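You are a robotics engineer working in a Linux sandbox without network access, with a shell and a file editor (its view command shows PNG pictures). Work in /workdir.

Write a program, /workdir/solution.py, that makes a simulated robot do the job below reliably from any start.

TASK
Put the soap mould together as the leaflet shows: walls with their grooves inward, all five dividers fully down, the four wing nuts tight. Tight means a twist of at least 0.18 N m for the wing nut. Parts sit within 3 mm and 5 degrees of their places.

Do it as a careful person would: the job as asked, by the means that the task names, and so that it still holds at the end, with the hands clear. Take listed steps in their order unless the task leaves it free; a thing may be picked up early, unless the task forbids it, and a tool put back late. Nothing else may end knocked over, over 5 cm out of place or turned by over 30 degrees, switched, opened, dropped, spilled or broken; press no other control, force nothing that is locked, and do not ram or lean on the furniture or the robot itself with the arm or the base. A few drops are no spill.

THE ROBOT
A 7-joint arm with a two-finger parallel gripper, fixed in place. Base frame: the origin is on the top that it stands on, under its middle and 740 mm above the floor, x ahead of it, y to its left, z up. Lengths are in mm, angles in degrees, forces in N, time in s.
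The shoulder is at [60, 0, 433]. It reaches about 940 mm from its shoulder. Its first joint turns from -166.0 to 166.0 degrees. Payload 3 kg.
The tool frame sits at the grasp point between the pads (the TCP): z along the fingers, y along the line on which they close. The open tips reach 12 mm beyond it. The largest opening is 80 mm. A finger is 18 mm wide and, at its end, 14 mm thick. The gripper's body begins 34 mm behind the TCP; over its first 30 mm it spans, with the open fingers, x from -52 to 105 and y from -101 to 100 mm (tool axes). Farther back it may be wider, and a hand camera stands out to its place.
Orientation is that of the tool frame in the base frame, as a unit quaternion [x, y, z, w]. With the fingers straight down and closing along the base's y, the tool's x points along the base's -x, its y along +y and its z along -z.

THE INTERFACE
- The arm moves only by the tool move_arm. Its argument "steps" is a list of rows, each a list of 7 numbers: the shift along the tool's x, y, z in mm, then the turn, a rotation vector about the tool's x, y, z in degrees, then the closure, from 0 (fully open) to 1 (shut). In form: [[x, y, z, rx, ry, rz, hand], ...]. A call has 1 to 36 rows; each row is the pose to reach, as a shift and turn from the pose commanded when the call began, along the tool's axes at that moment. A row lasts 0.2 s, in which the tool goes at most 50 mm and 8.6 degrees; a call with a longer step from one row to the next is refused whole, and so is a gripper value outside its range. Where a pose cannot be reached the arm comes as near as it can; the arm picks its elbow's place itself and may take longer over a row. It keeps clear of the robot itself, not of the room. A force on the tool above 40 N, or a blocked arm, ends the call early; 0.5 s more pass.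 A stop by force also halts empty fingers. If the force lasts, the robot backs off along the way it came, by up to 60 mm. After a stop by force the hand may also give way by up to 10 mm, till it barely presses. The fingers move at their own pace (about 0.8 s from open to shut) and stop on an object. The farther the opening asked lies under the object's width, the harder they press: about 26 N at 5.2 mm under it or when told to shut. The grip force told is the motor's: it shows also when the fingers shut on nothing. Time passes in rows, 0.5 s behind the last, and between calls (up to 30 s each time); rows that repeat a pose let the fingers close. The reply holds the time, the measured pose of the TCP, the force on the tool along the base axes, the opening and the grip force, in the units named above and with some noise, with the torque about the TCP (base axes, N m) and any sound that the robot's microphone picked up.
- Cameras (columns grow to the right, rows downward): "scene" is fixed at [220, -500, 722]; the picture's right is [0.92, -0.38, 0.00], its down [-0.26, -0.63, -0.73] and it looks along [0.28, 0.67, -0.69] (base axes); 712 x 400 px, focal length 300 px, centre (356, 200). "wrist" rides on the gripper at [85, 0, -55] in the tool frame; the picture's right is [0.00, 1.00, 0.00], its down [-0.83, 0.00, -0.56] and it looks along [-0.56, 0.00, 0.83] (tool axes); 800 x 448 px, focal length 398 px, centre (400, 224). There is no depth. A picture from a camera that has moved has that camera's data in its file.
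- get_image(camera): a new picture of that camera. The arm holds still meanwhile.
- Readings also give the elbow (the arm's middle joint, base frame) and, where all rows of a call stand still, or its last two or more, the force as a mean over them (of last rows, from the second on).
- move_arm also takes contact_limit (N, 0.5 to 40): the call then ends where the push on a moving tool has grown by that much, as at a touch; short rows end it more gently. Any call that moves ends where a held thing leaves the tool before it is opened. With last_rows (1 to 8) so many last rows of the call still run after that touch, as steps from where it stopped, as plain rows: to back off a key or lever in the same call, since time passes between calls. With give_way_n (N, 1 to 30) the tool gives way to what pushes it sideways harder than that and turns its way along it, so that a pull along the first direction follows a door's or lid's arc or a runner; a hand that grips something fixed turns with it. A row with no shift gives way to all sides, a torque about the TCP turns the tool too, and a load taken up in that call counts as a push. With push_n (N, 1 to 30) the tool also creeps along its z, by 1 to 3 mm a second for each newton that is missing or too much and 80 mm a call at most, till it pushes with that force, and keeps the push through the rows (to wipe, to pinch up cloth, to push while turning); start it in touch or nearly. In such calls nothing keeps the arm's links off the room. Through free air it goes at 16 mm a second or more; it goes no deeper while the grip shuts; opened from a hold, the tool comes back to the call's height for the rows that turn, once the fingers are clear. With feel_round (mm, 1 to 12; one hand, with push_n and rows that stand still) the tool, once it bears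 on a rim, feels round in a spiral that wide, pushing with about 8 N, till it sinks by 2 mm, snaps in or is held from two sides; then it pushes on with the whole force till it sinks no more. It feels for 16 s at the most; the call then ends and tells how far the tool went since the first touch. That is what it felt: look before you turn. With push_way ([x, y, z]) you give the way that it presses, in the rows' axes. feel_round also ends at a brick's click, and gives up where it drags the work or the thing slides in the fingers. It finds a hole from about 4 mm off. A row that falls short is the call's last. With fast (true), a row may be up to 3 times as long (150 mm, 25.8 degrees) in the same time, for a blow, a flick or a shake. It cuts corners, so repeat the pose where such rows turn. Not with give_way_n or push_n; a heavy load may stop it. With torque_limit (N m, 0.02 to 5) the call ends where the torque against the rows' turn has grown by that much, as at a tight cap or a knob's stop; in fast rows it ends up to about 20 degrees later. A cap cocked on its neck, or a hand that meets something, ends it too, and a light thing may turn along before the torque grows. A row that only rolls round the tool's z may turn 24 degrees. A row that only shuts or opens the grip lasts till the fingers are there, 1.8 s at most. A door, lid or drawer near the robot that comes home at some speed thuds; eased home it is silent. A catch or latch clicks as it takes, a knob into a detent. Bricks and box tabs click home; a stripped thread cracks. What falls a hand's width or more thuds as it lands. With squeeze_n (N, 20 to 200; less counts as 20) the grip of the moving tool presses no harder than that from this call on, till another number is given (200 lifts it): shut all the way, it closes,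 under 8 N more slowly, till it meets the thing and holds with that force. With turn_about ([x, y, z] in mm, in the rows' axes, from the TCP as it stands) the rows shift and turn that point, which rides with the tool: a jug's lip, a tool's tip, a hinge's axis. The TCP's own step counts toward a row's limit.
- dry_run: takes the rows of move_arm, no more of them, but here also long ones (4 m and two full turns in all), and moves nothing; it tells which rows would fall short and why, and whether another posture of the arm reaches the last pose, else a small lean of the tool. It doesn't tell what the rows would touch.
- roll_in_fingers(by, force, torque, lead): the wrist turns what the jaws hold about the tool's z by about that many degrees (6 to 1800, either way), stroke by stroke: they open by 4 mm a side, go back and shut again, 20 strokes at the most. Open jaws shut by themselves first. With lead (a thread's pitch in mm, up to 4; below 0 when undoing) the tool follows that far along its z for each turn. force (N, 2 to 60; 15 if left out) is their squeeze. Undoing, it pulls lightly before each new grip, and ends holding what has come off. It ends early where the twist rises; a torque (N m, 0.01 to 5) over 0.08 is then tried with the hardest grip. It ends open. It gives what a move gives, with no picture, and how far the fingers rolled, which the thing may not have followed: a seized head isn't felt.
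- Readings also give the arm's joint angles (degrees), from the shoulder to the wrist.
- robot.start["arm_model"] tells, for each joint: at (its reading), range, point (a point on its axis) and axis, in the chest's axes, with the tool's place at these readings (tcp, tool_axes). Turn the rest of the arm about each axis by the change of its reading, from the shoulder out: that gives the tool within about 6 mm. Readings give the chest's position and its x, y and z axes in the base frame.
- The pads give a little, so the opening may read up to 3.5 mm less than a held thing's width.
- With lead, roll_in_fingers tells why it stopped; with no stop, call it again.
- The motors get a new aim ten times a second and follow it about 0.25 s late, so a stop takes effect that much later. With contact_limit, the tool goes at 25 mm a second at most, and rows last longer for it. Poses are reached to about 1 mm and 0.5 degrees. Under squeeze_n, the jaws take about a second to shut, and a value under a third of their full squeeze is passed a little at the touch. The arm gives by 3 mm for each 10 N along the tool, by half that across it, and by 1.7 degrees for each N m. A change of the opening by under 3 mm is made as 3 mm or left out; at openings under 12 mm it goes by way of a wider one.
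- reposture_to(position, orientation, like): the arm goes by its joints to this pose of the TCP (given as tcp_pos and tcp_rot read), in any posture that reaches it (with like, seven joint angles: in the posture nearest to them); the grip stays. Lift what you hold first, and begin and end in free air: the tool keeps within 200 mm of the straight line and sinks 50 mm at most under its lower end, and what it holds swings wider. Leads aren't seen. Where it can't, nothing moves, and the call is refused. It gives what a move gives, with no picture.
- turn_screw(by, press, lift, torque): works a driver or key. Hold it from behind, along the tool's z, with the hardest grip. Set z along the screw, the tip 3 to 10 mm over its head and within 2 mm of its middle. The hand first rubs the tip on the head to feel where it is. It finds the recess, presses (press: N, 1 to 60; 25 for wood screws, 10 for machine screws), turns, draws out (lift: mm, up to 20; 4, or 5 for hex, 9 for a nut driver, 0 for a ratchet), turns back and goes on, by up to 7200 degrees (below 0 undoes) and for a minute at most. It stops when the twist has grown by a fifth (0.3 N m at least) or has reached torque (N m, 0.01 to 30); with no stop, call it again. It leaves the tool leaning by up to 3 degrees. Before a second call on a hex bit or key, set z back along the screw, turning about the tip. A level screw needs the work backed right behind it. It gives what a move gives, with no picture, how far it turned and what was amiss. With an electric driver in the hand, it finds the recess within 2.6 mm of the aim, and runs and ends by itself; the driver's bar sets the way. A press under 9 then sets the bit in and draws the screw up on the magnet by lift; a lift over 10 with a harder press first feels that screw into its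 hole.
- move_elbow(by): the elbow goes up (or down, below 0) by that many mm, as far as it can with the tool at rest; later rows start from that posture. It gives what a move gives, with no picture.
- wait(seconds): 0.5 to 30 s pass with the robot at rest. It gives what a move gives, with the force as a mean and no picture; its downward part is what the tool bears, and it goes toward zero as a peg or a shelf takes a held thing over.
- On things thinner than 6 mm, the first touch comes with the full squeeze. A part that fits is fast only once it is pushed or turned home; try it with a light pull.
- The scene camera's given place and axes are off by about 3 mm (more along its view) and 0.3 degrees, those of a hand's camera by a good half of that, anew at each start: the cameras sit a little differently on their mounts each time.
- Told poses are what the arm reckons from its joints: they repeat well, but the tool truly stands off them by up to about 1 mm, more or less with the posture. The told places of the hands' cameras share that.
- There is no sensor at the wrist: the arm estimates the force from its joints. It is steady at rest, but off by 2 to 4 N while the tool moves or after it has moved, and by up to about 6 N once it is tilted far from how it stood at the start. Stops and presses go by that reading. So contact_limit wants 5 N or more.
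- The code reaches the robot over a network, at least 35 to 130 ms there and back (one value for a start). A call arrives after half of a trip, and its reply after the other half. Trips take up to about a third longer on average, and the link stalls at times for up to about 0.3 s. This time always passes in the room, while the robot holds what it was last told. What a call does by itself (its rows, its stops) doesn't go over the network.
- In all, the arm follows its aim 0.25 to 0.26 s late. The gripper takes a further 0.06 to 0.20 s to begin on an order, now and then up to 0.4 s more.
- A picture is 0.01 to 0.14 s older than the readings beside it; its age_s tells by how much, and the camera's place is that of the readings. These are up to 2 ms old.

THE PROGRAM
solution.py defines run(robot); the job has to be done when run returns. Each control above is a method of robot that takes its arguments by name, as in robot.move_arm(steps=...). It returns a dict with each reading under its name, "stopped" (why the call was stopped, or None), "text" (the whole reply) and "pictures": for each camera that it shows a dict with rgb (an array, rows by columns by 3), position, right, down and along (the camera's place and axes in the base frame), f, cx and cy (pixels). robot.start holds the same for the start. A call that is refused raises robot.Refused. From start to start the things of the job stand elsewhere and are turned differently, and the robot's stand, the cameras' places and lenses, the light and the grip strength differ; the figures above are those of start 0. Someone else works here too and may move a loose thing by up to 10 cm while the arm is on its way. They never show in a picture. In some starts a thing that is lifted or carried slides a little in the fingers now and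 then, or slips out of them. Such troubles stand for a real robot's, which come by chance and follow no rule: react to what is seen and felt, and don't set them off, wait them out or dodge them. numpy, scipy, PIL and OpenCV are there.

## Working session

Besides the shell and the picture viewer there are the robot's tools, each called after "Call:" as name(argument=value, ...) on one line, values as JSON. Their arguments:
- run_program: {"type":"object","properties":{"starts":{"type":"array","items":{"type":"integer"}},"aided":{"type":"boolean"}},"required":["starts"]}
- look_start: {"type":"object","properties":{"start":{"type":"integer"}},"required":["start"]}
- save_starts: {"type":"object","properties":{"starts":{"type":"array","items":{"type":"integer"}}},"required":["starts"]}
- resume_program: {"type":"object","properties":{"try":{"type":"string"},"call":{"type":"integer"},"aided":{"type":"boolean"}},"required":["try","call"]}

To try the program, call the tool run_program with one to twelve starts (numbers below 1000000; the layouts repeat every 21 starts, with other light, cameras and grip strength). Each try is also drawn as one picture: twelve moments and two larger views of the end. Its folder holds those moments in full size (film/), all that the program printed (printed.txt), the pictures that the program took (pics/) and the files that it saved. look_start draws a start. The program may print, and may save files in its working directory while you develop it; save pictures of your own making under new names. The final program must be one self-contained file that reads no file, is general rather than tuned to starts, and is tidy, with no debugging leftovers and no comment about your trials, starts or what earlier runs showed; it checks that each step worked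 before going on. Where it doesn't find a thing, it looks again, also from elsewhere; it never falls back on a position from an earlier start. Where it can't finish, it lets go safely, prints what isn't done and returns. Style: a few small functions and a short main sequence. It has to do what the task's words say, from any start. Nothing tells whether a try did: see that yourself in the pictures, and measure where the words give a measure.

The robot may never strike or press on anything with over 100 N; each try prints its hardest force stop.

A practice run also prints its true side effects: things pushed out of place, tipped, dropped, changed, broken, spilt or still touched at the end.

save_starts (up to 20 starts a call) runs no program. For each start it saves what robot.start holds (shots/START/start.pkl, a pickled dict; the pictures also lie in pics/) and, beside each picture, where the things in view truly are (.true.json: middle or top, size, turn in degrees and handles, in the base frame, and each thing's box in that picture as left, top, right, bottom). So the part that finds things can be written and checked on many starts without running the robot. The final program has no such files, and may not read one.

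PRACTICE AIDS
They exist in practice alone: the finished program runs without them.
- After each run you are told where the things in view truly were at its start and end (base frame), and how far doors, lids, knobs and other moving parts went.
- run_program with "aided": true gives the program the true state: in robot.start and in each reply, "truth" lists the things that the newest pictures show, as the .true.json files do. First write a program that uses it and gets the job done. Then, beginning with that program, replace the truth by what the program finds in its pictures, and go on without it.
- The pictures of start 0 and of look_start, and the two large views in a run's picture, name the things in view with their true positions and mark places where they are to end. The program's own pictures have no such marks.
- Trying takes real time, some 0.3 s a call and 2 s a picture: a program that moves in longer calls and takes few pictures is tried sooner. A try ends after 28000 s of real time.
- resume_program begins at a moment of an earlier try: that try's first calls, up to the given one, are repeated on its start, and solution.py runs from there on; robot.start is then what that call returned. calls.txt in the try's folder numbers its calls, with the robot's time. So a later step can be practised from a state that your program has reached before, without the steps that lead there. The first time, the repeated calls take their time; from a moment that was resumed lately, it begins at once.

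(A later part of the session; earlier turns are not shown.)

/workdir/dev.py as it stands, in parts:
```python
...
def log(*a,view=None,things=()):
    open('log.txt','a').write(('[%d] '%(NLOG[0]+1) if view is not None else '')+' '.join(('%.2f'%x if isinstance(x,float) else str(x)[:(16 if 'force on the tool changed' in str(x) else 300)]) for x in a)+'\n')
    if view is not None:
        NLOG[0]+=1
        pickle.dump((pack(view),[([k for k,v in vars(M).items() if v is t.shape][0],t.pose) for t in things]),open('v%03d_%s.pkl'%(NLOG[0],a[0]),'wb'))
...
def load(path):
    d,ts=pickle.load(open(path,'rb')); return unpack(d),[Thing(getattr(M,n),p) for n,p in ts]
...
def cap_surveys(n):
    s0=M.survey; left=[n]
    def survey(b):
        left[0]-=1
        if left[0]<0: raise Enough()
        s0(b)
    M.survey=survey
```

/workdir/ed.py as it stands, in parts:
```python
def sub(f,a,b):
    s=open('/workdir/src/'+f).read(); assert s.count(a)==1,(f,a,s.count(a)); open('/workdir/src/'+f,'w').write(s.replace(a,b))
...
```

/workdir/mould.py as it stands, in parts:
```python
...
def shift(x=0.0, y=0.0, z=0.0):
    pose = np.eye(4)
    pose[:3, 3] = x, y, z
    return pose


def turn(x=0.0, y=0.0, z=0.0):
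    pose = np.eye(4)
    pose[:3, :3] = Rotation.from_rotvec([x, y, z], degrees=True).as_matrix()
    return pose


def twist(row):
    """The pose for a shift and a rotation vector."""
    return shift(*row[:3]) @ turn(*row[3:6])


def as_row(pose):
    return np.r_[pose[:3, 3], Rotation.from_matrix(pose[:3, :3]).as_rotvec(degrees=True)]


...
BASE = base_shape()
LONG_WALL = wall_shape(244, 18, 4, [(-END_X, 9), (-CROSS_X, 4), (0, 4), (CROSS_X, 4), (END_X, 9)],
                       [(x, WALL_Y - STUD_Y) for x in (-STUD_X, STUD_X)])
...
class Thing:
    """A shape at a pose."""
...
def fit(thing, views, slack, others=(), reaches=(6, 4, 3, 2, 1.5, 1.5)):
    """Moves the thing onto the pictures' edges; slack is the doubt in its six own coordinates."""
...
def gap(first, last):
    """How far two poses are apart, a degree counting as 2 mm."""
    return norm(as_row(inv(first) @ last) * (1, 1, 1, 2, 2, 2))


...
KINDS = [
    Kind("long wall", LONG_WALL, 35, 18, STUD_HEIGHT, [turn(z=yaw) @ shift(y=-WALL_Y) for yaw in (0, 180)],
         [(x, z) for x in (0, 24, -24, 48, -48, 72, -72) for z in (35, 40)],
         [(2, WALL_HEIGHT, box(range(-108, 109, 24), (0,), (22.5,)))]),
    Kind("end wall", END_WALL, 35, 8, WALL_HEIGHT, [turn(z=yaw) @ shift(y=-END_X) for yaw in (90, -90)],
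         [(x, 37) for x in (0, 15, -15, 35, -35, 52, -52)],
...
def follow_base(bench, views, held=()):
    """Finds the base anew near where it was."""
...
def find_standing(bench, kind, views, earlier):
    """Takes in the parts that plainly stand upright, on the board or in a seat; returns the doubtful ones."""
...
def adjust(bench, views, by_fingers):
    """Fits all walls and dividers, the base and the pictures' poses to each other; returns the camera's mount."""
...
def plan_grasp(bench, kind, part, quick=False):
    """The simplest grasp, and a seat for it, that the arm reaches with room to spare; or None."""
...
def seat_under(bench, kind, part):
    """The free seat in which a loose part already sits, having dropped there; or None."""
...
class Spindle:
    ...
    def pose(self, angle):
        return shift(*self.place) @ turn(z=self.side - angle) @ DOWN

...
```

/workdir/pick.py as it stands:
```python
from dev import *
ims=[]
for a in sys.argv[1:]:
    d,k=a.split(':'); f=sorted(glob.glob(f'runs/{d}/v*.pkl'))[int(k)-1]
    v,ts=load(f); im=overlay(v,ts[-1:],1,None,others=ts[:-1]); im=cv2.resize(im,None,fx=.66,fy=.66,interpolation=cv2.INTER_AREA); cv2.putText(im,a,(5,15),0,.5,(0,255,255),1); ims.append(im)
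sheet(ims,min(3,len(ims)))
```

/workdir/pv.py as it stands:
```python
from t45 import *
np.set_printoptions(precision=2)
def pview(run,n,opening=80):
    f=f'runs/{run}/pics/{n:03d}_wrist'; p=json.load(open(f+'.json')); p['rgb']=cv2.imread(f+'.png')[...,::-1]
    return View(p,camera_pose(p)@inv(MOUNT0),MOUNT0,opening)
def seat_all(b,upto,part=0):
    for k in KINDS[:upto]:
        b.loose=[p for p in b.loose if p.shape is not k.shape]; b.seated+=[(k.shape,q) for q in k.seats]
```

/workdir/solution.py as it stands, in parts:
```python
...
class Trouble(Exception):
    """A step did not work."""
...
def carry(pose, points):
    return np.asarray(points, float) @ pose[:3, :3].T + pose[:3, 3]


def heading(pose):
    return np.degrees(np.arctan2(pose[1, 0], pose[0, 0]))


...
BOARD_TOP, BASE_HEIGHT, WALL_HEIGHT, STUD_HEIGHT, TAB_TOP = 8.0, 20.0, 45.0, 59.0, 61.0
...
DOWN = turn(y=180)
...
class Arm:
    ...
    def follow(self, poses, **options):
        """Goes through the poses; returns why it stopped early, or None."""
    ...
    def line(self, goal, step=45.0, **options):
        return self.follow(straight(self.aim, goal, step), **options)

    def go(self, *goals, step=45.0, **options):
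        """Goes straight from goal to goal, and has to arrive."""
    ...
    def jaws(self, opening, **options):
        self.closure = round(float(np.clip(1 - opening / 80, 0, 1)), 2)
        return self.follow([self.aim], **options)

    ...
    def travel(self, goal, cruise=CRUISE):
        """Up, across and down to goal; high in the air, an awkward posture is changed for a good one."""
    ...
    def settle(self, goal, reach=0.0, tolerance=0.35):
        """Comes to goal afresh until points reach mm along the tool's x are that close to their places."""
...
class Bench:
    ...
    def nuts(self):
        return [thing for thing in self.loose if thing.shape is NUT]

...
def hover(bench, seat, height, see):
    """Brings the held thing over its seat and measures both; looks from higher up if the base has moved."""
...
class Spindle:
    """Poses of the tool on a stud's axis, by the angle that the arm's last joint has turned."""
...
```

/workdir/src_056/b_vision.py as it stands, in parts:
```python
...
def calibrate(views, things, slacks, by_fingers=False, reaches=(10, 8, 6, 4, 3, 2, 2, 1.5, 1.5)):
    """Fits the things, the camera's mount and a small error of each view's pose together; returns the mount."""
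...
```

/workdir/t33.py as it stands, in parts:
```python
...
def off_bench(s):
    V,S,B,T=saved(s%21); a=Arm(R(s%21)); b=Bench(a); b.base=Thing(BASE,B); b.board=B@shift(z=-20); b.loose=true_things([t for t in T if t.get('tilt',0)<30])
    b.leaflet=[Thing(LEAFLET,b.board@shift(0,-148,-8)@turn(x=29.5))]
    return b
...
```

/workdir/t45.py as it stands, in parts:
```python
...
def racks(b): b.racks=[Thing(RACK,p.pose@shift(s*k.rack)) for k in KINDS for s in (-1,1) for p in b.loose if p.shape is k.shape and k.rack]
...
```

View /workdir/pics/a.png

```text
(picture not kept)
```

```bash
cd /workdir; cat src/c_arm.py | sed -n 95,290p; for n in 365 367 370; do cat runs/056_start109/pics/${n}_wrist.json; echo; done; sed -n 322,332p runs/056_start109/calls.txt
```

```text
        self.told_mount = self.mount = inv(self.pose) @ camera_pose(robot.start["pictures"]["wrist"])

    def note(self, reply, aim=None):
        """Keeps a reply's readings, and the aim from which the next rows will count."""
        self.pose = shift(*reply["tcp_pos"])
        self.pose[:3, :3] = Rotation.from_quat(reply["tcp_rot"]).as_matrix()
        self.joints, self.opening, self.reply = np.array(reply["joint angles"]), reply["opening"], reply
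        lost = aim is None or reply["stopped"] or gap(aim, self.pose) > 2.5
        self.aim = self.pose if lost else between(aim, self.pose, 0.25)
        return reply["stopped"]

    def follow(self, poses, **options):
        """Goes through the poses; returns why it stopped early, or None."""
        while poses:
            poses = straight(self.aim, poses[0]) + poses[1:]
            rows, poses = [as_row(inv(self.aim) @ pose).round(1) for pose in poses[:20]], poses[20:]
            reply = self.robot.move_arm(steps=[[*map(float, row), self.closure] for row in rows], **options)
            if self.note(reply, self.aim @ twist(rows[-1])):
                return reply["stopped"]
        return None

    def line(self, goal, step=45.0, **options):
        return self.follow(straight(self.aim, goal, step), **options)

    def go(self, *goals, step=45.0, **options):
        """Goes straight from goal to goal, and has to arrive."""
        poses = [pose for first, last in zip((self.aim, *goals), goals) for pose in straight(first, last, step)]
        self.checked(self.follow(poses, **options))
        if gap(self.pose, goals[-1]) > 5:
            self.checked(self.line(goals[-1], step, **options))
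        if gap(self.pose, goals[-1]) > 5:
            self.shunned.append(goals[-1])
            raise Trouble("the arm fell short of a pose")

    def jaws(self, opening, **options):
        self.closure = round(float(np.clip(1 - opening / 80, 0, 1)), 2)
        return self.follow([self.aim], **options)

    def arc(self, goal):
        """Poses on the way that turns all joints evenly, never below its ends, and the joint angles at its end."""
        last = self.chain.solve(goal)
        last = self.chain.solve(goal, self.chain.solve(shift(z=95) @ goal)) if last is None else last
        if last is None:
            raise Trouble("a pose is out of reach")
        first = self.chain.solve(self.aim, self.joints)
        first = self.joints if first is None else first
        ends, poses = [self.chain.forward(joints)[0] for joints in (first, last)], [self.aim]
        count, hop = int(abs(last - first).max()) + 1, min(20, gap(self.aim, goal) / 15)
        for share in np.arange(1, count + 1) / count:
            pose = self.chain.forward(first + (last - first) * share)[0]
            pose = pose @ between(inv(ends[0]) @ self.aim, inv(ends[1]) @ goal, share)
            pose[2, 3] = self.aim[2, 3] + (goal[2, 3] - self.aim[2, 3]) * share + hop * np.sin(np.pi * share)
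            row = as_row(inv(poses[-1]) @ pose)
            if share == 1 or max(norm(row[:3]) / 30, norm(row[3:]) / 6.0) > 1:
                poses += straight(poses[-1], pose)
        return poses[1:], last

    def raise_elbow(self, joints):
        if self.reply["elbow"][2] < self.chain.forward(joints)[1][3, 2] - 5:
            self.note(self.robot.move_elbow(by=200), self.aim)

    def travel(self, goal, cruise=CRUISE):
        """Up, across and down to goal; high in the air, an awkward posture is changed for a good one."""
        if self.aim[2, 3] < cruise - 5:
            self.checked(self.line(lifted(self.aim, cruise)))
        above = lifted(goal, cruise)
        poses, joints = self.arc(above)
        self.checked(self.follow(poses))
        self.raise_elbow(joints)
        if abs(self.joints - joints).max() > 60 and min(self.pose[2, 3], above[2, 3]) > 350:
            log("REPOSTURE", self.joints, joints)
            self.note(self.robot.reposture_to(position=above[:3, 3].tolist(), like=joints.tolist(),
                                              orientation=Rotation.from_matrix(above[:3, :3]).as_quat().tolist()))
        if gap(self.pose, goal) > 2.5:
            self.go(goal)

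    def settle(self, goal, reach=0.0, tolerance=0.35):
        """Comes to goal afresh until points reach mm along the tool's x are that close to their places."""
        for attempt in range(12):
            aside = np.array([1.3, 1.4, 0, 0.6, 0.7, 0.8]) * np.cos(attempt * np.arange(2, 8))
            self.go(goal @ twist(aside) @ shift(z=-2), goal)
            ends = [(reach, 0, 35), (-reach, 0, 35)]
            if abs(carry(self.pose, ends) - carry(goal, ends))[:, :2].max() < tolerance * (1 + attempt / 12):
                break

    @staticmethod
    def checked(stopped):
        if stopped:
            raise Trouble(f"the arm was stopped: {stopped}")

    def look(self):
        picture = self.robot.get_image(camera="wrist")["pictures"]["wrist"]
        tool = camera_pose(picture) @ inv(self.told_mount)
        tool[:3, 3] = self.pose[:3, 3]
        return View(picture, tool, self.mount, self.opening)

    def facing(self, target, distance, yaw, lean=0.0):
        """The tool's pose for a picture of target; lean is the line of sight's angle from the vertical."""
        camera = shift(*target) @ turn(z=yaw) @ DOWN @ turn(y=-lean) @ turn(z=90) @ shift(z=-distance)
        return camera @ inv(self.mount)

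    def overlook(self):
        picture = self.robot.get_image(camera="scene")["pictures"]["scene"]
        return View(picture, camera_pose(picture), np.eye(4), None)

    def reaches(self, *poses):
        """Can the tool go through these poses in one posture?"""
        joints = None
        for pose in poses:
            joints = self.chain.solve(pose, joints)
            if joints is None or any(gap(pose, other) < 30 for other in self.shunned):
                return False
        return True
{"position": [428.1, 378.7, 300.1], "right": [-0.7069, -0.7074, -0.0014], "down": [-0.7073, 0.7069, 0.0079], "along": [-0.0046, 0.0066, -1.0], "f": 397.8, "cx": 400.0, "cy": 224.0, "age_s": 0.085}
{"position": [408.7, 199.3, 276.0], "right": [-0.7076, -0.7066, -0.0021], "down": [-0.6406, 0.6402, 0.4241], "along": [-0.2984, 0.3014, -0.9056], "f": 397.8, "cx": 400.0, "cy": 224.0, "age_s": 0.106}
{"position": [350.4, 311.3, 296.0], "right": [0.2609, 0.9654, -0.0016], "down": [0.9506, -0.2565, 0.175], "along": [0.1686, -0.0472, -0.9846], "f": 397.8, "cx": 400.0, "cy": 224.0, "age_s": 0.105}
322 673.3 s move_arm
323 674.5 s move_elbow
324 674.6 s get_image
325 678.4 s move_arm
326 678.6 s get_image
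327 680.2 s move_arm
328 680.2 s get_image
329 684.8 s move_arm
330 685.8 s move_arm
331 685.8 s get_image
332 717.6 s move_arm
```

```bash
cd /workdir; cat > t75.py <<'EOF'
from pv import *
run='056_start109'
b=off_bench(109)
m=MOUNT0@twist(np.array([0.03,-2.65,1.85,0.1,0.01,-0.13]))
B=shift(499.6,279.3,28)@turn(z=45.3)
calls=[l.split() for l in open(f'runs/{run}/calls.txt')]; gi=[c for c in calls if c[3]=='get_image']
fs=sorted(glob.glob(f'runs/{run}/pics/*_wrist.json'))[1:]; gi=gi[1:]
for f,c in zip(fs,gi):
    p=json.load(open(f)); n=int(f.split('/')[-1][:3])
    if norm(np.array(p['position'])-(408.7,199.3,276))<15:
        v=pview(run,n); v.mount=m; out=[]
        t=Thing(BASE,B); s=fit(t,[v],(8,8,0,0,0,0),reaches=(16,12,9,6,4,3,2))
        i=int(c[0])-1
        print(n,p['position'],p['along'],p['age_s'],round(s,2),as_row(inv(B)@t.pose)[:2],[' '.join(x[1:]) for x in calls[i-3:i+1]])
EOF
python t75.py
```

```text
29 [410.7, 193.1, 271.9] [-0.3012, 0.303, -0.9041] 0.091 0.67 [-0.16 -0.27] ['27.5 s move_arm', '27.6 s get_image', '29.1 s move_arm', '29.2 s get_image']
171 [408.8, 199.2, 275.2] [-0.3038, 0.2998, -0.9043] 0.092 0.71 [-0.52 -0.11] ['306.3 s move_arm', '306.3 s get_image', '308.1 s move_arm', '308.2 s get_image']
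367 [408.7, 199.3, 276.0] [-0.2984, 0.3014, -0.9056] 0.106 0.48 [-0.24  6.55] ['678.4 s move_arm', '678.6 s get_image', '680.2 s move_arm', '680.2 s get_image']
460 [409.1, 198.2, 274.8] [-0.299, 0.3063, -0.9038] 0.094 0.49 [0.51 7.07] ['943.2 s move_arm', '943.3 s get_image', '945.0 s move_arm', '945.1 s get_image']
553 [408.9, 200.3, 276.2] [-0.2975, 0.3, -0.9064] 0.107 0.51 [-0.11  6.97] ['1200.8 s move_arm', '1200.8 s get_image', '1203.2 s move_arm', '1203.2 s get_image']
641 [409.4, 200.6, 275.1] [-0.3013, 0.3038, -0.9038] 0.111 0.51 [-0.08  6.98] ['1456.6 s move_arm', '1456.7 s get_image', '1459.0 s move_arm', '1459.1 s get_image']
736 [408.9, 198.8, 275.3] [-0.2985, 0.3068, -0.9037] 0.116 0.47 [0.15 6.99] ['1715.2 s move_arm', '1715.3 s get_image', '1716.9 s move_arm', '1717.0 s get_image']
```

```bash
cd /workdir; cat > t76.py <<'EOF'
from pv import *
M.log=lambda *a,**k:print(*[round(x,2) if isinstance(x,float) else x for x in a])
run='056_start109'
b=off_bench(109); racks(b); early=[p for p in b.loose if p.shape is not LONG_WALL]; b.loose=list(early)
V=[pview(run,n) for n in (155,157,159,162,164,167,169,171,175)]
follow_base(b,V); adjust(b,V,False); m=adjust(b,V,True); print(as_row(inv(MOUNT0)@m))
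cal=M.calibrate
for reaches in ((10, 8, 6, 4, 3, 2, 2, 1.5, 1.5),(4,3,2,2,1.5,1.5)):
    M.calibrate=lambda v,t,s,f: cal(v,t,s,f,reaches)
    b.seated=[(LONG_WALL,KINDS[0].seats[0])]
    V=[pview(run,n) for n in (350,352,354,357,359,363,365,367,370)]; T=[v.tool for v in V]
    for v in V: v.mount=m
    b.loose=[]; follow_base(b,V); adjust(b,V,False); print([round(gap(t,v.tool),1) for t,v in zip(T,V)])
    for kind in KINDS[::-1]: find_standing(b,kind,V,early)
    adjust(b,V,True)
    for w in [p for p in b.loose if p.shape is LONG_WALL]: print(as_row(inv(b.base.pose@KINDS[0].seats[1])@w.pose),seat_under(b,KINDS[0],w) is not None, plan_grasp(b,KINDS[0],w) is not None)
EOF
time python t76.py; grep -n "calibrate(" src/*.py
```

```text
follow 0.51 [501.32 280.49  29.74  -0.05  -0.03  44.99]
[ 0.13 -2.66  1.84  0.09 -0.01 -0.08]
follow 0.49 [499.61 279.14  28.01  -0.08   0.01  45.25]
[np.float64(1.2), np.float64(0.4), np.float64(0.8), np.float64(0.7), np.float64(0.9), np.float64(1.5), np.float64(1.2), np.float64(3.0), np.float64(1.0)]
doubt cross divider 0.78 0.41 0 [-256.   61.   30.]
doubt cross divider 0.77 0.41 0 [-256.   61.   30.]
doubt cross divider 0.61 0.4 0 [-256.   16.   30.]
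doubt cross divider 0.63 0.38 1 [-256.   16.   30.]
found long divider 0.73 0.57 0 [218.  30.  30.]
found long divider 0.57 0.61 0 [173.  30.  30.]
found end wall 0.83 0.67 2 [-255.  -31.   24.]
found end wall 0.76 0.68 0 [-254.  -78.   24.]
doubt long wall 0.87 0.37 1 [ 0. 73. 43.]
follow 0.49 [499.53 279.24  28.1   -0.1   -0.01  45.29]
[np.float64(0.4), np.float64(0.7), np.float64(0.8), np.float64(0.4), np.float64(0.5), np.float64(0.7), np.float64(0.8), np.float64(0.3), np.float64(0.8)]
found cross divider 0.81 0.56 1 [-255.  106.   31.]
found cross divider 0.83 0.52 0 [-255.   61.   31.]
found cross divider 0.83 0.52 1 [-253.   16.   34.]
found long divider 0.74 0.59 0 [219.  31.  30.]
found long divider 0.56 0.62 0 [174.  30.  30.]
found end wall 0.75 0.67 0 [-253.  -80.   26.]
found end wall 0.83 0.64 1 [-253.  -33.   26.]
found long wall 0.89 0.55 0 [ 1. 72. 42.]
[-0.32  0.72  0.37  0.   -0.17 -0.03] True True
src/b_vision.py:140:def calibrate(views, things, slacks, by_fingers=False, reaches=(10, 8, 6, 4, 3, 2, 2, 1.5, 1.5)):
src/ee_survey.py:205:    mount = calibrate(views, [bench.base] + parts, slacks, by_fingers)
real	1m1.725s
user	1m10.405s
sys	0m0.267s
```

```bash
cd /workdir; cat > e14.py <<'EOF'
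from ed import *
sub('b_vision.py','def calibrate(views, things, slacks, by_fingers=False, reaches=(10, 8, 6, 4, 3, 2, 2, 1.5, 1.5)):','def calibrate(views, things, slacks, by_fingers, reaches):')
sub('ee_survey.py','''    mount = calibrate(views, [bench.base] + parts, slacks, by_fingers)
''','''    wide = (10, 8, 6) if bench.arm.mount is bench.arm.told_mount else ()
    mount = calibrate(views, [bench.base] + parts, slacks, by_fingers, (*wide, 4, 3, 2, 2, 1.5, 1.5))
''')
EOF
python e14.py; python build.py
cat > scen_seat.py <<'EOF'
import sys; sys.path.insert(0,'/workdir')
from dev import *
def run(robot):
    rng=np.random.default_rng(int(robot.start['pictures']['wrist']['rgb'].sum())%100000)
    when={k.name:int(rng.integers(len(k.seats))) for k in KINDS}; nuts=[0]
    insert0,start0=M.insert,M.start_nut
    def let_drop(bench,what,wide):
        a=bench.arm; a.jaws(a.opening+wide); a.follow([a.aim]*3); log('INJECTED',what); bench.held=None
        a.go(shift(z=60)@a.aim); raise Trouble('injected')
    def insert(bench,kind,seat):
        when[kind.name]-=1
        if when[kind.name]==-1:
            hover(bench,seat,kind.entry+8,see_held)
            goal=bench.base.pose@seat@bench.held.grip
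            bench.arm.settle(shift(z=kind.entry+4)@goal,kind.shape.corners[:,0].max())
            if kind.shape is not LONG_WALL: bench.arm.line(shift(z=kind.entry-rng.uniform(4,20))@goal,step=2,contact_limit=10)
            let_drop(bench,kind.name,14)
        insert0(bench,kind,seat)
    def start_nut(bench,stud):
        nuts[0]+=1; a,held=bench.arm,bench.held
        if nuts[0]==1:
            sp=Spindle(bench,stud); seat=shift(*stud)@turn(z=heading(sp.pose(sp.angle)@inv(held.grip))-heading(bench.base.pose))
            hover(bench,seat,STUD_HEIGHT+8,see_nut); a.settle(bench.base.pose@shift(z=STUD_HEIGHT+1.5)@seat@held.grip,tolerance=0.3)
            let_drop(bench,'nut on stud',12)
        if nuts[0]==2:
            rack=max(bench.racks,key=lambda r:carry(inv(bench.board),r.middle)@(rng.choice([-1,1])*0.2,1,0))
            spot=carry(inv(bench.board),rack.middle)[:2]+turn(z=rng.uniform(0,180))[:2,0]*15
            a.travel(bench.board@shift(*spot,22)@turn(z=rng.uniform(-60,60)+heading(a.pose)-heading(bench.board))@DOWN@shift(z=-15))
            let_drop(bench,'nut by rack',12)
        start0(bench,stud)
    M.insert,M.start_nut=insert,start_nut
    cap_surveys(16)
    try: M.run(robot)
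    except Enough: print('ENOUGH')
EOF
cp scen_seat.py solution.py; python -c "import scen_seat"
```

```text
2078 lines; over 125: []
```

Call:
run_program(starts=[109,98,100,103])

```text
start 109: the program ran to its end; ended at 2338 s after 1114 calls; force stops 0; side effects: none; picture: runs/057_start109/film.png
truly, at the start (base frame, mm): long wall middle [699.0, 568.0, 31.0], turned -23.0 degrees; end wall middle [341.0, 76.0, 31.0], turned -135.0 degrees; long wall middle [668.0, 491.0, 31.0], turned -45.0 degrees; end wall middle [375.0, 42.0, 31.0], turned -135.0 degrees; long divider middle [632.0, 455.0, 39.0], turned -45.0 degrees; long divider middle [600.0, 423.0, 39.0], turned -45.0 degrees; cross divider middle [307.0, 110.0, 39.0], turned -135.0 degrees; cross divider middle [275.0, 142.0, 39.0], turned -135.0 degrees; cross divider middle [243.0, 174.0, 39.0], turned -135.0 degrees; wing nut middle [518.0, 552.0, 14.0], turned 110.0 degrees; wing nut middle [424.0, 451.0, 14.0], turned -58.0 degrees; wing nut middle [332.0, 300.0, 13.0], turned 60.0 degrees; wing nut middle [373.0, 421.0, 13.0], turned 17.0 degrees; leaflet middle [671.0, 46.0, 133.0], turned -150.0 degrees; mould base middle [499.0, 279.0, 48.0], turned -135.0 degrees; soap mould board middle [460.0, 318.0, 10.0], turned -135.0 degrees
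truly, at the end (base frame, mm): long wall middle [450.0, 332.0, 50.0], turned -135.0 degrees; end wall middle [570.0, 352.0, 51.0], turned 135.0 degrees; long wall middle [551.0, 231.0, 50.0], turned 45.0 degrees; end wall middle [430.0, 212.0, 51.0], turned -45.0 degrees; long divider middle [486.0, 297.0, 59.0], turned -135.0 degrees; long divider middle [516.0, 266.0, 59.0], turned -135.0 degrees; cross divider middle [501.0, 282.0, 59.0], turned -45.0 degrees; cross divider middle [535.0, 315.0, 59.0], turned -45.0 degrees; cross divider middle [467.0, 248.0, 59.0], turned -45.0 degrees; wing nut middle [632.0, 308.0, 81.0], turned 48.0 degrees; wing nut middle [527.0, 412.0, 81.0], turned -113.0 degrees; wing nut middle [474.0, 149.0, 81.0], turned 42.0 degrees; wing nut middle [369.0, 254.0, 81.0], turned 60.0 degrees; mould base middle [500.0, 281.0, 48.0], turned -135.0 degrees; leaflet middle [671.0, 46.0, 133.0], turned -150.0 degrees; soap mould board middle [460.0, 319.0, 10.0], turned -135.0 degrees
The mould is together.

start 98: the program ran to its end; ended at 2128 s after 1033 calls; force stops 0; side effects: none; picture: runs/057_start98/film.png
truly, at the start (base frame, mm): long wall middle [903.0, 160.0, 31.0], turned 93.0 degrees; end wall middle [295.0, 113.0, 31.0], turned 180.0 degrees; long wall middle [839.0, 236.0, 31.0], turned 91.0 degrees; end wall middle [295.0, 65.0, 31.0], turned 180.0 degrees; long divider middle [768.0, 175.0, 39.0], turned -90.0 degrees; long divider middle [723.0, 175.0, 39.0], turned -90.0 degrees; cross divider middle [295.0, 161.0, 39.0], turned 180.0 degrees; cross divider middle [295.0, 206.0, 39.0], turned 180.0 degrees; cross divider middle [295.0, 251.0, 39.0], turned 180.0 degrees; wing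 nut middle [390.0, 332.0, 14.0], turned 100.0 degrees; wing nut middle [499.0, 269.0, 14.0], turned -17.0 degrees; wing nut middle [450.0, 357.0, 12.0], turned -136.0 degrees; wing nut middle [700.0, 323.0, 13.0], turned 0.0 degrees; leaflet middle [490.0, -114.0, 133.0], turned -174.0 degrees; mould base middle [550.0, 145.0, 48.0], turned 180.0 degrees; soap mould board middle [550.0, 200.0, 10.0], turned 180.0 degrees
truly, at the end (base frame, mm): long wall middle [553.0, 218.0, 50.0], turned 179.0 degrees; end wall middle [651.0, 144.0, 51.0], turned 89.0 degrees; long wall middle [550.0, 74.0, 50.0], turned -1.0 degrees; end wall middle [453.0, 147.0, 51.0], turned -91.0 degrees; long divider middle [552.0, 167.0, 59.0], turned 179.0 degrees; long divider middle [552.0, 124.0, 59.0], turned 179.0 degrees; cross divider middle [552.0, 146.0, 59.0], turned -91.0 degrees; cross divider middle [600.0, 145.0, 59.0], turned -91.0 degrees; cross divider middle [504.0, 146.0, 59.0], turned -91.0 degrees; wing nut middle [661.0, 69.0, 81.0], turned 31.0 degrees; wing nut middle [441.0, 223.0, 81.0], turned -128.0 degrees; wing nut middle [437.0, 75.0, 81.0], turned 32.0 degrees; wing nut middle [665.0, 217.0, 81.0], turned -144.0 degrees; mould base middle [551.0, 146.0, 48.0], turned 179.0 degrees; soap mould board middle [551.0, 201.0, 10.0], turned -180.0 degrees; leaflet middle [490.0, -114.0, 133.0], turned -174.0 degrees
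The mould is together.

start 100: the program ran to its end; ended at 2017 s after 949 calls; force stops 0; side effects: none; picture: runs/057_start100/film.png
truly, at the start (base frame, mm): long wall middle [721.0, -436.0, 31.0], turned -133.0 degrees; end wall middle [324.0, -22.0, 31.0], turned 135.0 degrees; long wall middle [739.0, -350.0, 31.0], turned -135.0 degrees; end wall middle [290.0, -56.0, 31.0], turned 135.0 degrees; long divider middle [702.0, -313.0, 39.0], turned -135.0 degrees; long divider middle [670.0, -281.0, 39.0], turned -135.0 degrees; cross divider middle [358.0, 11.0, 39.0], turned 135.0 degrees; cross divider middle [390.0, 43.0, 39.0], turned 135.0 degrees; cross divider middle [421.0, 75.0, 39.0], turned 135.0 degrees; wing nut middle [710.0, -125.0, 14.0], turned -42.0 degrees; wing nut middle [758.0, -152.0, 14.0], turned -37.0 degrees; wing nut middle [533.0, 47.0, 13.0], turned 134.0 degrees; wing nut middle [751.0, -102.0, 12.0], turned 61.0 degrees
truly, at the end (base frame, mm): long wall middle [581.0, -131.0, 50.0], turned 133.0 degrees; end wall middle [596.0, -253.0, 51.0], turned 43.0 degrees; long wall middle [476.0, -230.0, 50.0], turned -47.0 degrees; end wall middle [461.0, -108.0, 51.0], turned -137.0 degrees; long divider middle [545.0, -166.0, 59.0], turned 133.0 degrees; long divider middle [513.0, -195.0, 59.0], turned 133.0 degrees; cross divider middle [529.0, -181.0, 59.0], turned 43.0 degrees; cross divider middle [562.0, -215.0, 59.0], turned 43.0 degrees; cross divider middle [496.0, -145.0, 59.0], turned 43.0 degrees; wing nut middle [551.0, -312.0, 81.0], turned -12.0 degrees; wing nut middle [659.0, -211.0, 81.0], turned 3.0 degrees; wing nut middle [398.0, -149.0, 81.0], turned 174.0 degrees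; wing nut middle [506.0, -48.0, 81.0], turned 13.0 degrees; mould base middle [528.0, -180.0, 48.0], turned 133.0 degrees; soap mould board middle [567.0, -141.0, 10.0], turned 135.0 degrees; leaflet middle [320.0, -406.0, 133.0], turned 136.0 degrees
The mould is together.

start 103: the program ran to its end; ended at 2192 s after 1028 calls; force stops 0; side effects: none; picture: runs/057_start103/film.png
truly, at the start (base frame, mm): long wall middle [919.0, -12.0, 30.0], turned -116.0 degrees; end wall middle [295.0, -87.0, 31.0], turned 180.0 degrees; long wall middle [820.0, -25.0, 31.0], turned -90.0 degrees; end wall middle [295.0, -135.0, 31.0], turned 180.0 degrees; long divider middle [768.0, -25.0, 39.0], turned -90.0 degrees; long divider middle [723.0, -25.0, 39.0], turned -90.0 degrees; cross divider middle [295.0, -39.0, 39.0], turned 180.0 degrees; cross divider middle [295.0, 6.0, 39.0], turned 180.0 degrees; cross divider middle [295.0, 51.0, 39.0], turned 180.0 degrees; wing nut middle [615.0, 116.0, 14.0], turned 115.0 degrees; wing nut middle [711.0, 132.0, 14.0], turned 172.0 degrees; wing nut middle [543.0, 160.0, 12.0], turned -93.0 degrees; wing nut middle [529.0, 66.0, 13.0], turned -140.0 degrees
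truly, at the end (base frame, mm): long wall middle [550.0, 18.0, 50.0], turned 180.0 degrees; end wall middle [649.0, -55.0, 51.0], turned 89.0 degrees; long wall middle [549.0, -127.0, 50.0], turned -1.0 degrees; end wall middle [451.0, -54.0, 51.0], turned -90.0 degrees; long divider middle [550.0, -33.0, 59.0], turned 180.0 degrees; long divider middle [550.0, -76.0, 59.0], turned 180.0 degrees; cross divider middle [550.0, -55.0, 59.0], turned -91.0 degrees; cross divider middle [598.0, -54.0, 59.0], turned -91.0 degrees; cross divider middle [502.0, -54.0, 59.0], turned -91.0 degrees; wing nut middle [662.0, 18.0, 81.0], turned -171.0 degrees; wing nut middle [660.0, -130.0, 81.0], turned 5.0 degrees; wing nut middle [436.0, -128.0, 81.0], turned 175.0 degrees; wing nut middle [438.0, 20.0, 81.0], turned 16.0 degrees; mould base middle [549.0, -55.0, 48.0], turned 179.0 degrees; soap mould board middle [550.0, 1.0, 10.0], turned 180.0 degrees; leaflet middle [503.0, -338.0, 133.0], turned -177.0 degrees
The mould is together.
```

```bash
cd /workdir; for s in 109 98 100 103; do echo == $s; grep -E "INJECTED|TROUBLE|on stud|seated|fallen|doubt|NO PINCH|tight |twists" runs/057_start$s/log.txt | awk '/INJECTED|TROUBLE|on stud|fallen|NO PINCH|doubt|tight/{print substr($0,1,110); f=1; next} /seated/&&f{print substr($0,1,90); f=0}' | grep -v "injected"; done
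```

```text
== 109
INJECTED long wall
[23] seated 0.76 [-0.45  0.21  0.29  0.02  0.16  0.18] 0.64
INJECTED end wall
[42] seated 0.82 [-0.3  -0.07  0.14  0.02  0.25 -0.04] 0.43
INJECTED long divider
doubt long divider 0.05 0.44 0 [ 0. 22. 51.]
doubt long divider 0.06 0.44 0 [ 0. 22. 51.]
[58] fallen long divider 0 [ 0. 22. 51.]
[60] seated 0.78 [ 0.07 -0.08  0.99 -0.28  0.3   0.16] 1.49
TROUBLE place the arm was stopped: stopped in row 7: the held thing left the tool; the commanded pose is now t
[67] seated 0.84 [-0.1  -0.31 -0.06  0.03 -0.06 -0.17] 0.02
TROUBLE place the arm was stopped: stopped in row 7: the held thing left the tool; the commanded pose is now t
TROUBLE place the arm was stopped: stopped in row 5: the held thing left the tool; the commanded pose is now t
TROUBLE place the arm was stopped: stopped in row 7: the held thing left the tool; the commanded pose is now t
INJECTED cross divider
[77] seated 0.84 [-0.25  0.73  2.46  0.27 -1.23 -0.02] 3.87
INJECTED nut on stud
on stud (112.0, 74.0) 0.70 [ 0.3  -0.02  5.99 -0.09  0.22 58.67]
tight 12
TROUBLE fasten a pose is out of reach 1643.90 [298.9 341.9 135.4] 30.60
tight 11
tight 11
tight 11
== 98
INJECTED long wall
[29] seated 0.74 [ 0.21  0.23 -0.77 -0.01 -0.27  0.03] -0.19
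INJECTED end wall
[36] seated 0.82 [-0.31 -0.26  0.81  0.17  0.33  0.1 ] 1.19
INJECTED long divider
[55] seated 0.82 [ 0.04  0.43  0.82  0.35  0.19 -0.03] 1.14
INJECTED cross divider
[75] seated 0.85 [-0.15  0.31  0.01  0.41 -0.   -0.04] 0.01
INJECTED nut on stud
on stud (112.0, 74.0) 0.67 [ 0.22 -0.37  6.02  0.81 -0.09 79.15]
tight 12
TROUBLE fasten a part is not where it was 1291.90 [471.1 314.4  68.5] 42.40
INJECTED nut by rack
tight 11
tight 11
tight 11
== 100
INJECTED long wall
[21] seated 0.75 [-0.54 -0.2   0.11  0.12  0.15  0.01] 0.43
INJECTED end wall
[40] seated 0.84 [-0.18  0.3   0.3  -0.16 -0.65  0.14] 1.05
INJECTED long divider
[53] seated 0.79 [ 0.05  0.52  0.52  0.37 -0.46 -0.12] 1.30
INJECTED cross divider
[72] seated 0.87 [-0.07  0.73 -0.09  0.2  -0.08  0.13] 0.01
INJECTED nut on stud
on stud (112.0, 74.0) 0.72 [ 0.03  0.16  6.23  0.36  0.01 86.67]
tight 12
INJECTED nut by rack
tight 11
tight 11
tight 11
== 103
INJECTED long wall
doubt long wall 0.86 0.48 0 [-1. 73. 43.]
[32] fallen long wall 0 [-1. 72. 43.]
[34] seated 0.74 [ 1.42  0.3  -0.26 -0.08 -0.15 -0.05] 0.06
INJECTED end wall
[41] seated 0.82 [ 0.01 -0.27  0.76  0.2   0.36  0.23] 1.18
TROUBLE place a part is not to be seen in the fingers 782.10 [451.1 -54.9 146.8] 6.90
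[51] seated 0.81 [0.11 0.07 1.02 0.01 0.21 0.08] 1.26
INJECTED long divider
[58] seated 0.81 [-0.24  0.17  0.15 -0.06  0.14 -0.08] 0.40
INJECTED cross divider
[71] seated 0.85 [0.33 0.26 2.75 0.33 0.76 0.05] 3.63
INJECTED nut on stud
on stud (112.0, 74.0) 0.69 [ 0.09 -0.86  6.8  -0.18  0.12 53.89]
tight 12
TROUBLE fasten a pose is out of reach 1500.90 [425.  112.4 135.1] 30.70
tight 11
tight 11
tight 11
```

```bash
cd /workdir; grep -n -B4 -A1 "left the tool" runs/057_start109/log.txt | cut -c1-260 | grep -v "^--" | head -50; grep -h "left the tool" runs/054_*/log.txt | wc -l
```

```text
178-[59] again 0.78 [-0.33 -0.11  0.22 -0.16  0.06 -0.03]
179-[60] seated 0.78 [ 0.07 -0.08  0.99 -0.28  0.3   0.16] 1.49
180-[61] again 0.85 [ 0.5   0.09 -0.02  0.44  0.04  0.17]
181-closed 3.00 32.00 [0.1, 1.3, 3.7] [0.28 0.24 0.03 0.01 0.08 0.05]
182:TROUBLE place the arm was stopped: stopped in row 7: the held thing left the tool; the commanded pose is now the measured one 895.80 [346.8 150.1 168.4] 0.00
183-follow 0.53 [498.5  279.84  27.8   -0.15   0.17  45.13]
200-down 0 stopped in row 1 [-0.09 -0.56  0.37 -0.03 -0.14  0.19] [-0.7, 1.8, 3.8]
201-[67] seated 0.84 [-0.1  -0.31 -0.06  0.03 -0.06 -0.17] 0.02
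202-[68] again 0.82 [ 1.07 -0.49  0.07 -0.38  0.   -0.03]
203-closed 3.00 32.10 [-2.6, 2.4, 2.0] [ 0.43  0.38  0.15 -0.05 -0.11 -0.06]
204:TROUBLE place the arm was stopped: stopped in row 7: the held thing left the tool; the commanded pose is now the measured one 1004.50 [295.8 163.8 125.4] 0.00
205-follow 0.55 [498.72 279.84  27.94  -0.2    0.17  45.07]
211-speck 0.66 [-96.97 185.27   5.01] 0.54
212-speck 0.63 [196.49 179.17   5.2 ] 1.25
213-[69] again 0.82 [ 0.3   0.25  0.06  0.35 -0.02 -0.04]
214-closed 3.00 32.20 [0.0, 1.0, 3.4] [-0.01  0.04  0.02 -0.2   0.07 -0.01]
215:TROUBLE place the arm was stopped: stopped in row 5: the held thing left the tool; the commanded pose is now the measured one 1080.10 [294.2 160.5 119.7] 0.00
216-follow 0.54 [498.44 280.06  28.11  -0.1    0.23  45.11]
222-speck 0.65 [-96.97 185.27   5.01] 0.49
223-speck 0.62 [196.49 179.17   5.2 ] 1.40
224-[70] again 0.78 [ 0.19 -0.28  0.05 -0.23  0.01 -0.09]
225-closed 3.00 32.30 [-0.1, 0.2, 1.9] [-0.28  0.17  0.17  0.21  0.09 -0.1 ]
226:TROUBLE place the arm was stopped: stopped in row 7: the held thing left the tool; the commanded pose is now the measured one 1154.60 [298.5 165.7 131.6] 0.00
227-follow 0.57 [498.57 279.83  27.84  -0.11   0.26  45.06]
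8
```

```bash
cd /workdir; sed -n 183,240p runs/057_start109/log.txt | grep -v "speck\|mount\|follow" | cut -c1-150; python pick.py 057_start109:61 057_start109:62 057_start109:68 057_start109:69 057_start109:70 057_start109:71
```

```text
found cross divider 0.85 0.72 0 [-255.  106.   32.]
found cross divider 0.87 0.69 0 [-255.   61.   32.]
found cross divider 0.87 0.66 0 [-209.   16.   31.]
[62] again 0.84 [ 0.5   0.41 -0.11  0.48 -0.03 -0.01]
closed 3.00 31.30 [-1.6, 0.8, 3.6] [-0.17  0.25  0.18  0.01  0.09  0.04]
marks 0.61 [-0.42  0.69 -0.06] 0.02 [-0.46  0.74 -0.07]
[63] held 0.81 [-0.42 -0.02  0.69 -0.06 -0.06  0.02] False
[64] mould 0.60 [ 0.6  -0.03  0.25 -0.11 -0.03  0.06]
marks 0.64 [-0.41  0.69 -0.07] 0.02 [-0.45  0.73 -0.07]
[65] held 0.81 [-0.41 -0.02  0.69 -0.07 -0.07  0.02] False
[66] mould 0.53 [ 0.41  0.06  0.13 -0.04  0.02 -0.02]
down 0 stopped in row 1 [-0.09 -0.56  0.37 -0.03 -0.14  0.19] [-0.7, 1.8, 3.8]
[67] seated 0.84 [-0.1  -0.31 -0.06  0.03 -0.06 -0.17] 0.02
[68] again 0.82 [ 1.07 -0.49  0.07 -0.38  0.   -0.03]
closed 3.00 32.10 [-2.6, 2.4, 2.0] [ 0.43  0.38  0.15 -0.05 -0.11 -0.06]
TROUBLE place the arm was stopped: stopped in row 7: the held thing left the tool; the commanded pose is now the measured one 1004.50 [295.8 163.8 125
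found cross divider 0.85 0.71 0 [-255.  106.   32.]
found cross divider 0.86 0.69 0 [-255.   60.   32.]
[69] again 0.82 [ 0.3   0.25  0.06  0.35 -0.02 -0.04]
closed 3.00 32.20 [0.0, 1.0, 3.4] [-0.01  0.04  0.02 -0.2   0.07 -0.01]
TROUBLE place the arm was stopped: stopped in row 5: the held thing left the tool; the commanded pose is now the measured one 1080.10 [294.2 160.5 119
found cross divider 0.85 0.72 0 [-256.  106.   32.]
found cross divider 0.87 0.68 0 [-254.   61.   32.]
[70] again 0.78 [ 0.19 -0.28  0.05 -0.23  0.01 -0.09]
closed 3.00 32.30 [-0.1, 0.2, 1.9] [-0.28  0.17  0.17  0.21  0.09 -0.1 ]
TROUBLE place the arm was stopped: stopped in row 7: the held thing left the tool; the commanded pose is now the measured one 1154.60 [298.5 165.7 131
found cross divider 0.85 0.72 0 [-255.  106.   32.]
found cross divider 0.86 0.67 0 [-249.   60.   32.]
[71] again 0.80 [ 0.07  0.57 -0.01  0.41  0.02 -0.12]
closed 3.00 31.60 [2.0, 1.3, 3.0] [ 0.24 -0.22  0.03  0.12  0.18  0.12]
marks 0.28 [-0.32  0.15 -0.35] 0.33 [-0.79  1.7  -0.23]
[72] held 0.80 [-0.32  0.    0.15 -0.1  -0.35 -0.  ] False
[73] mould 0.60 [ 1.16 -0.01  0.31 -0.07  0.22  0.08]
marks 0.29 [-0.32  0.14 -0.35] 0.33 [-0.79  1.72 -0.22]
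```

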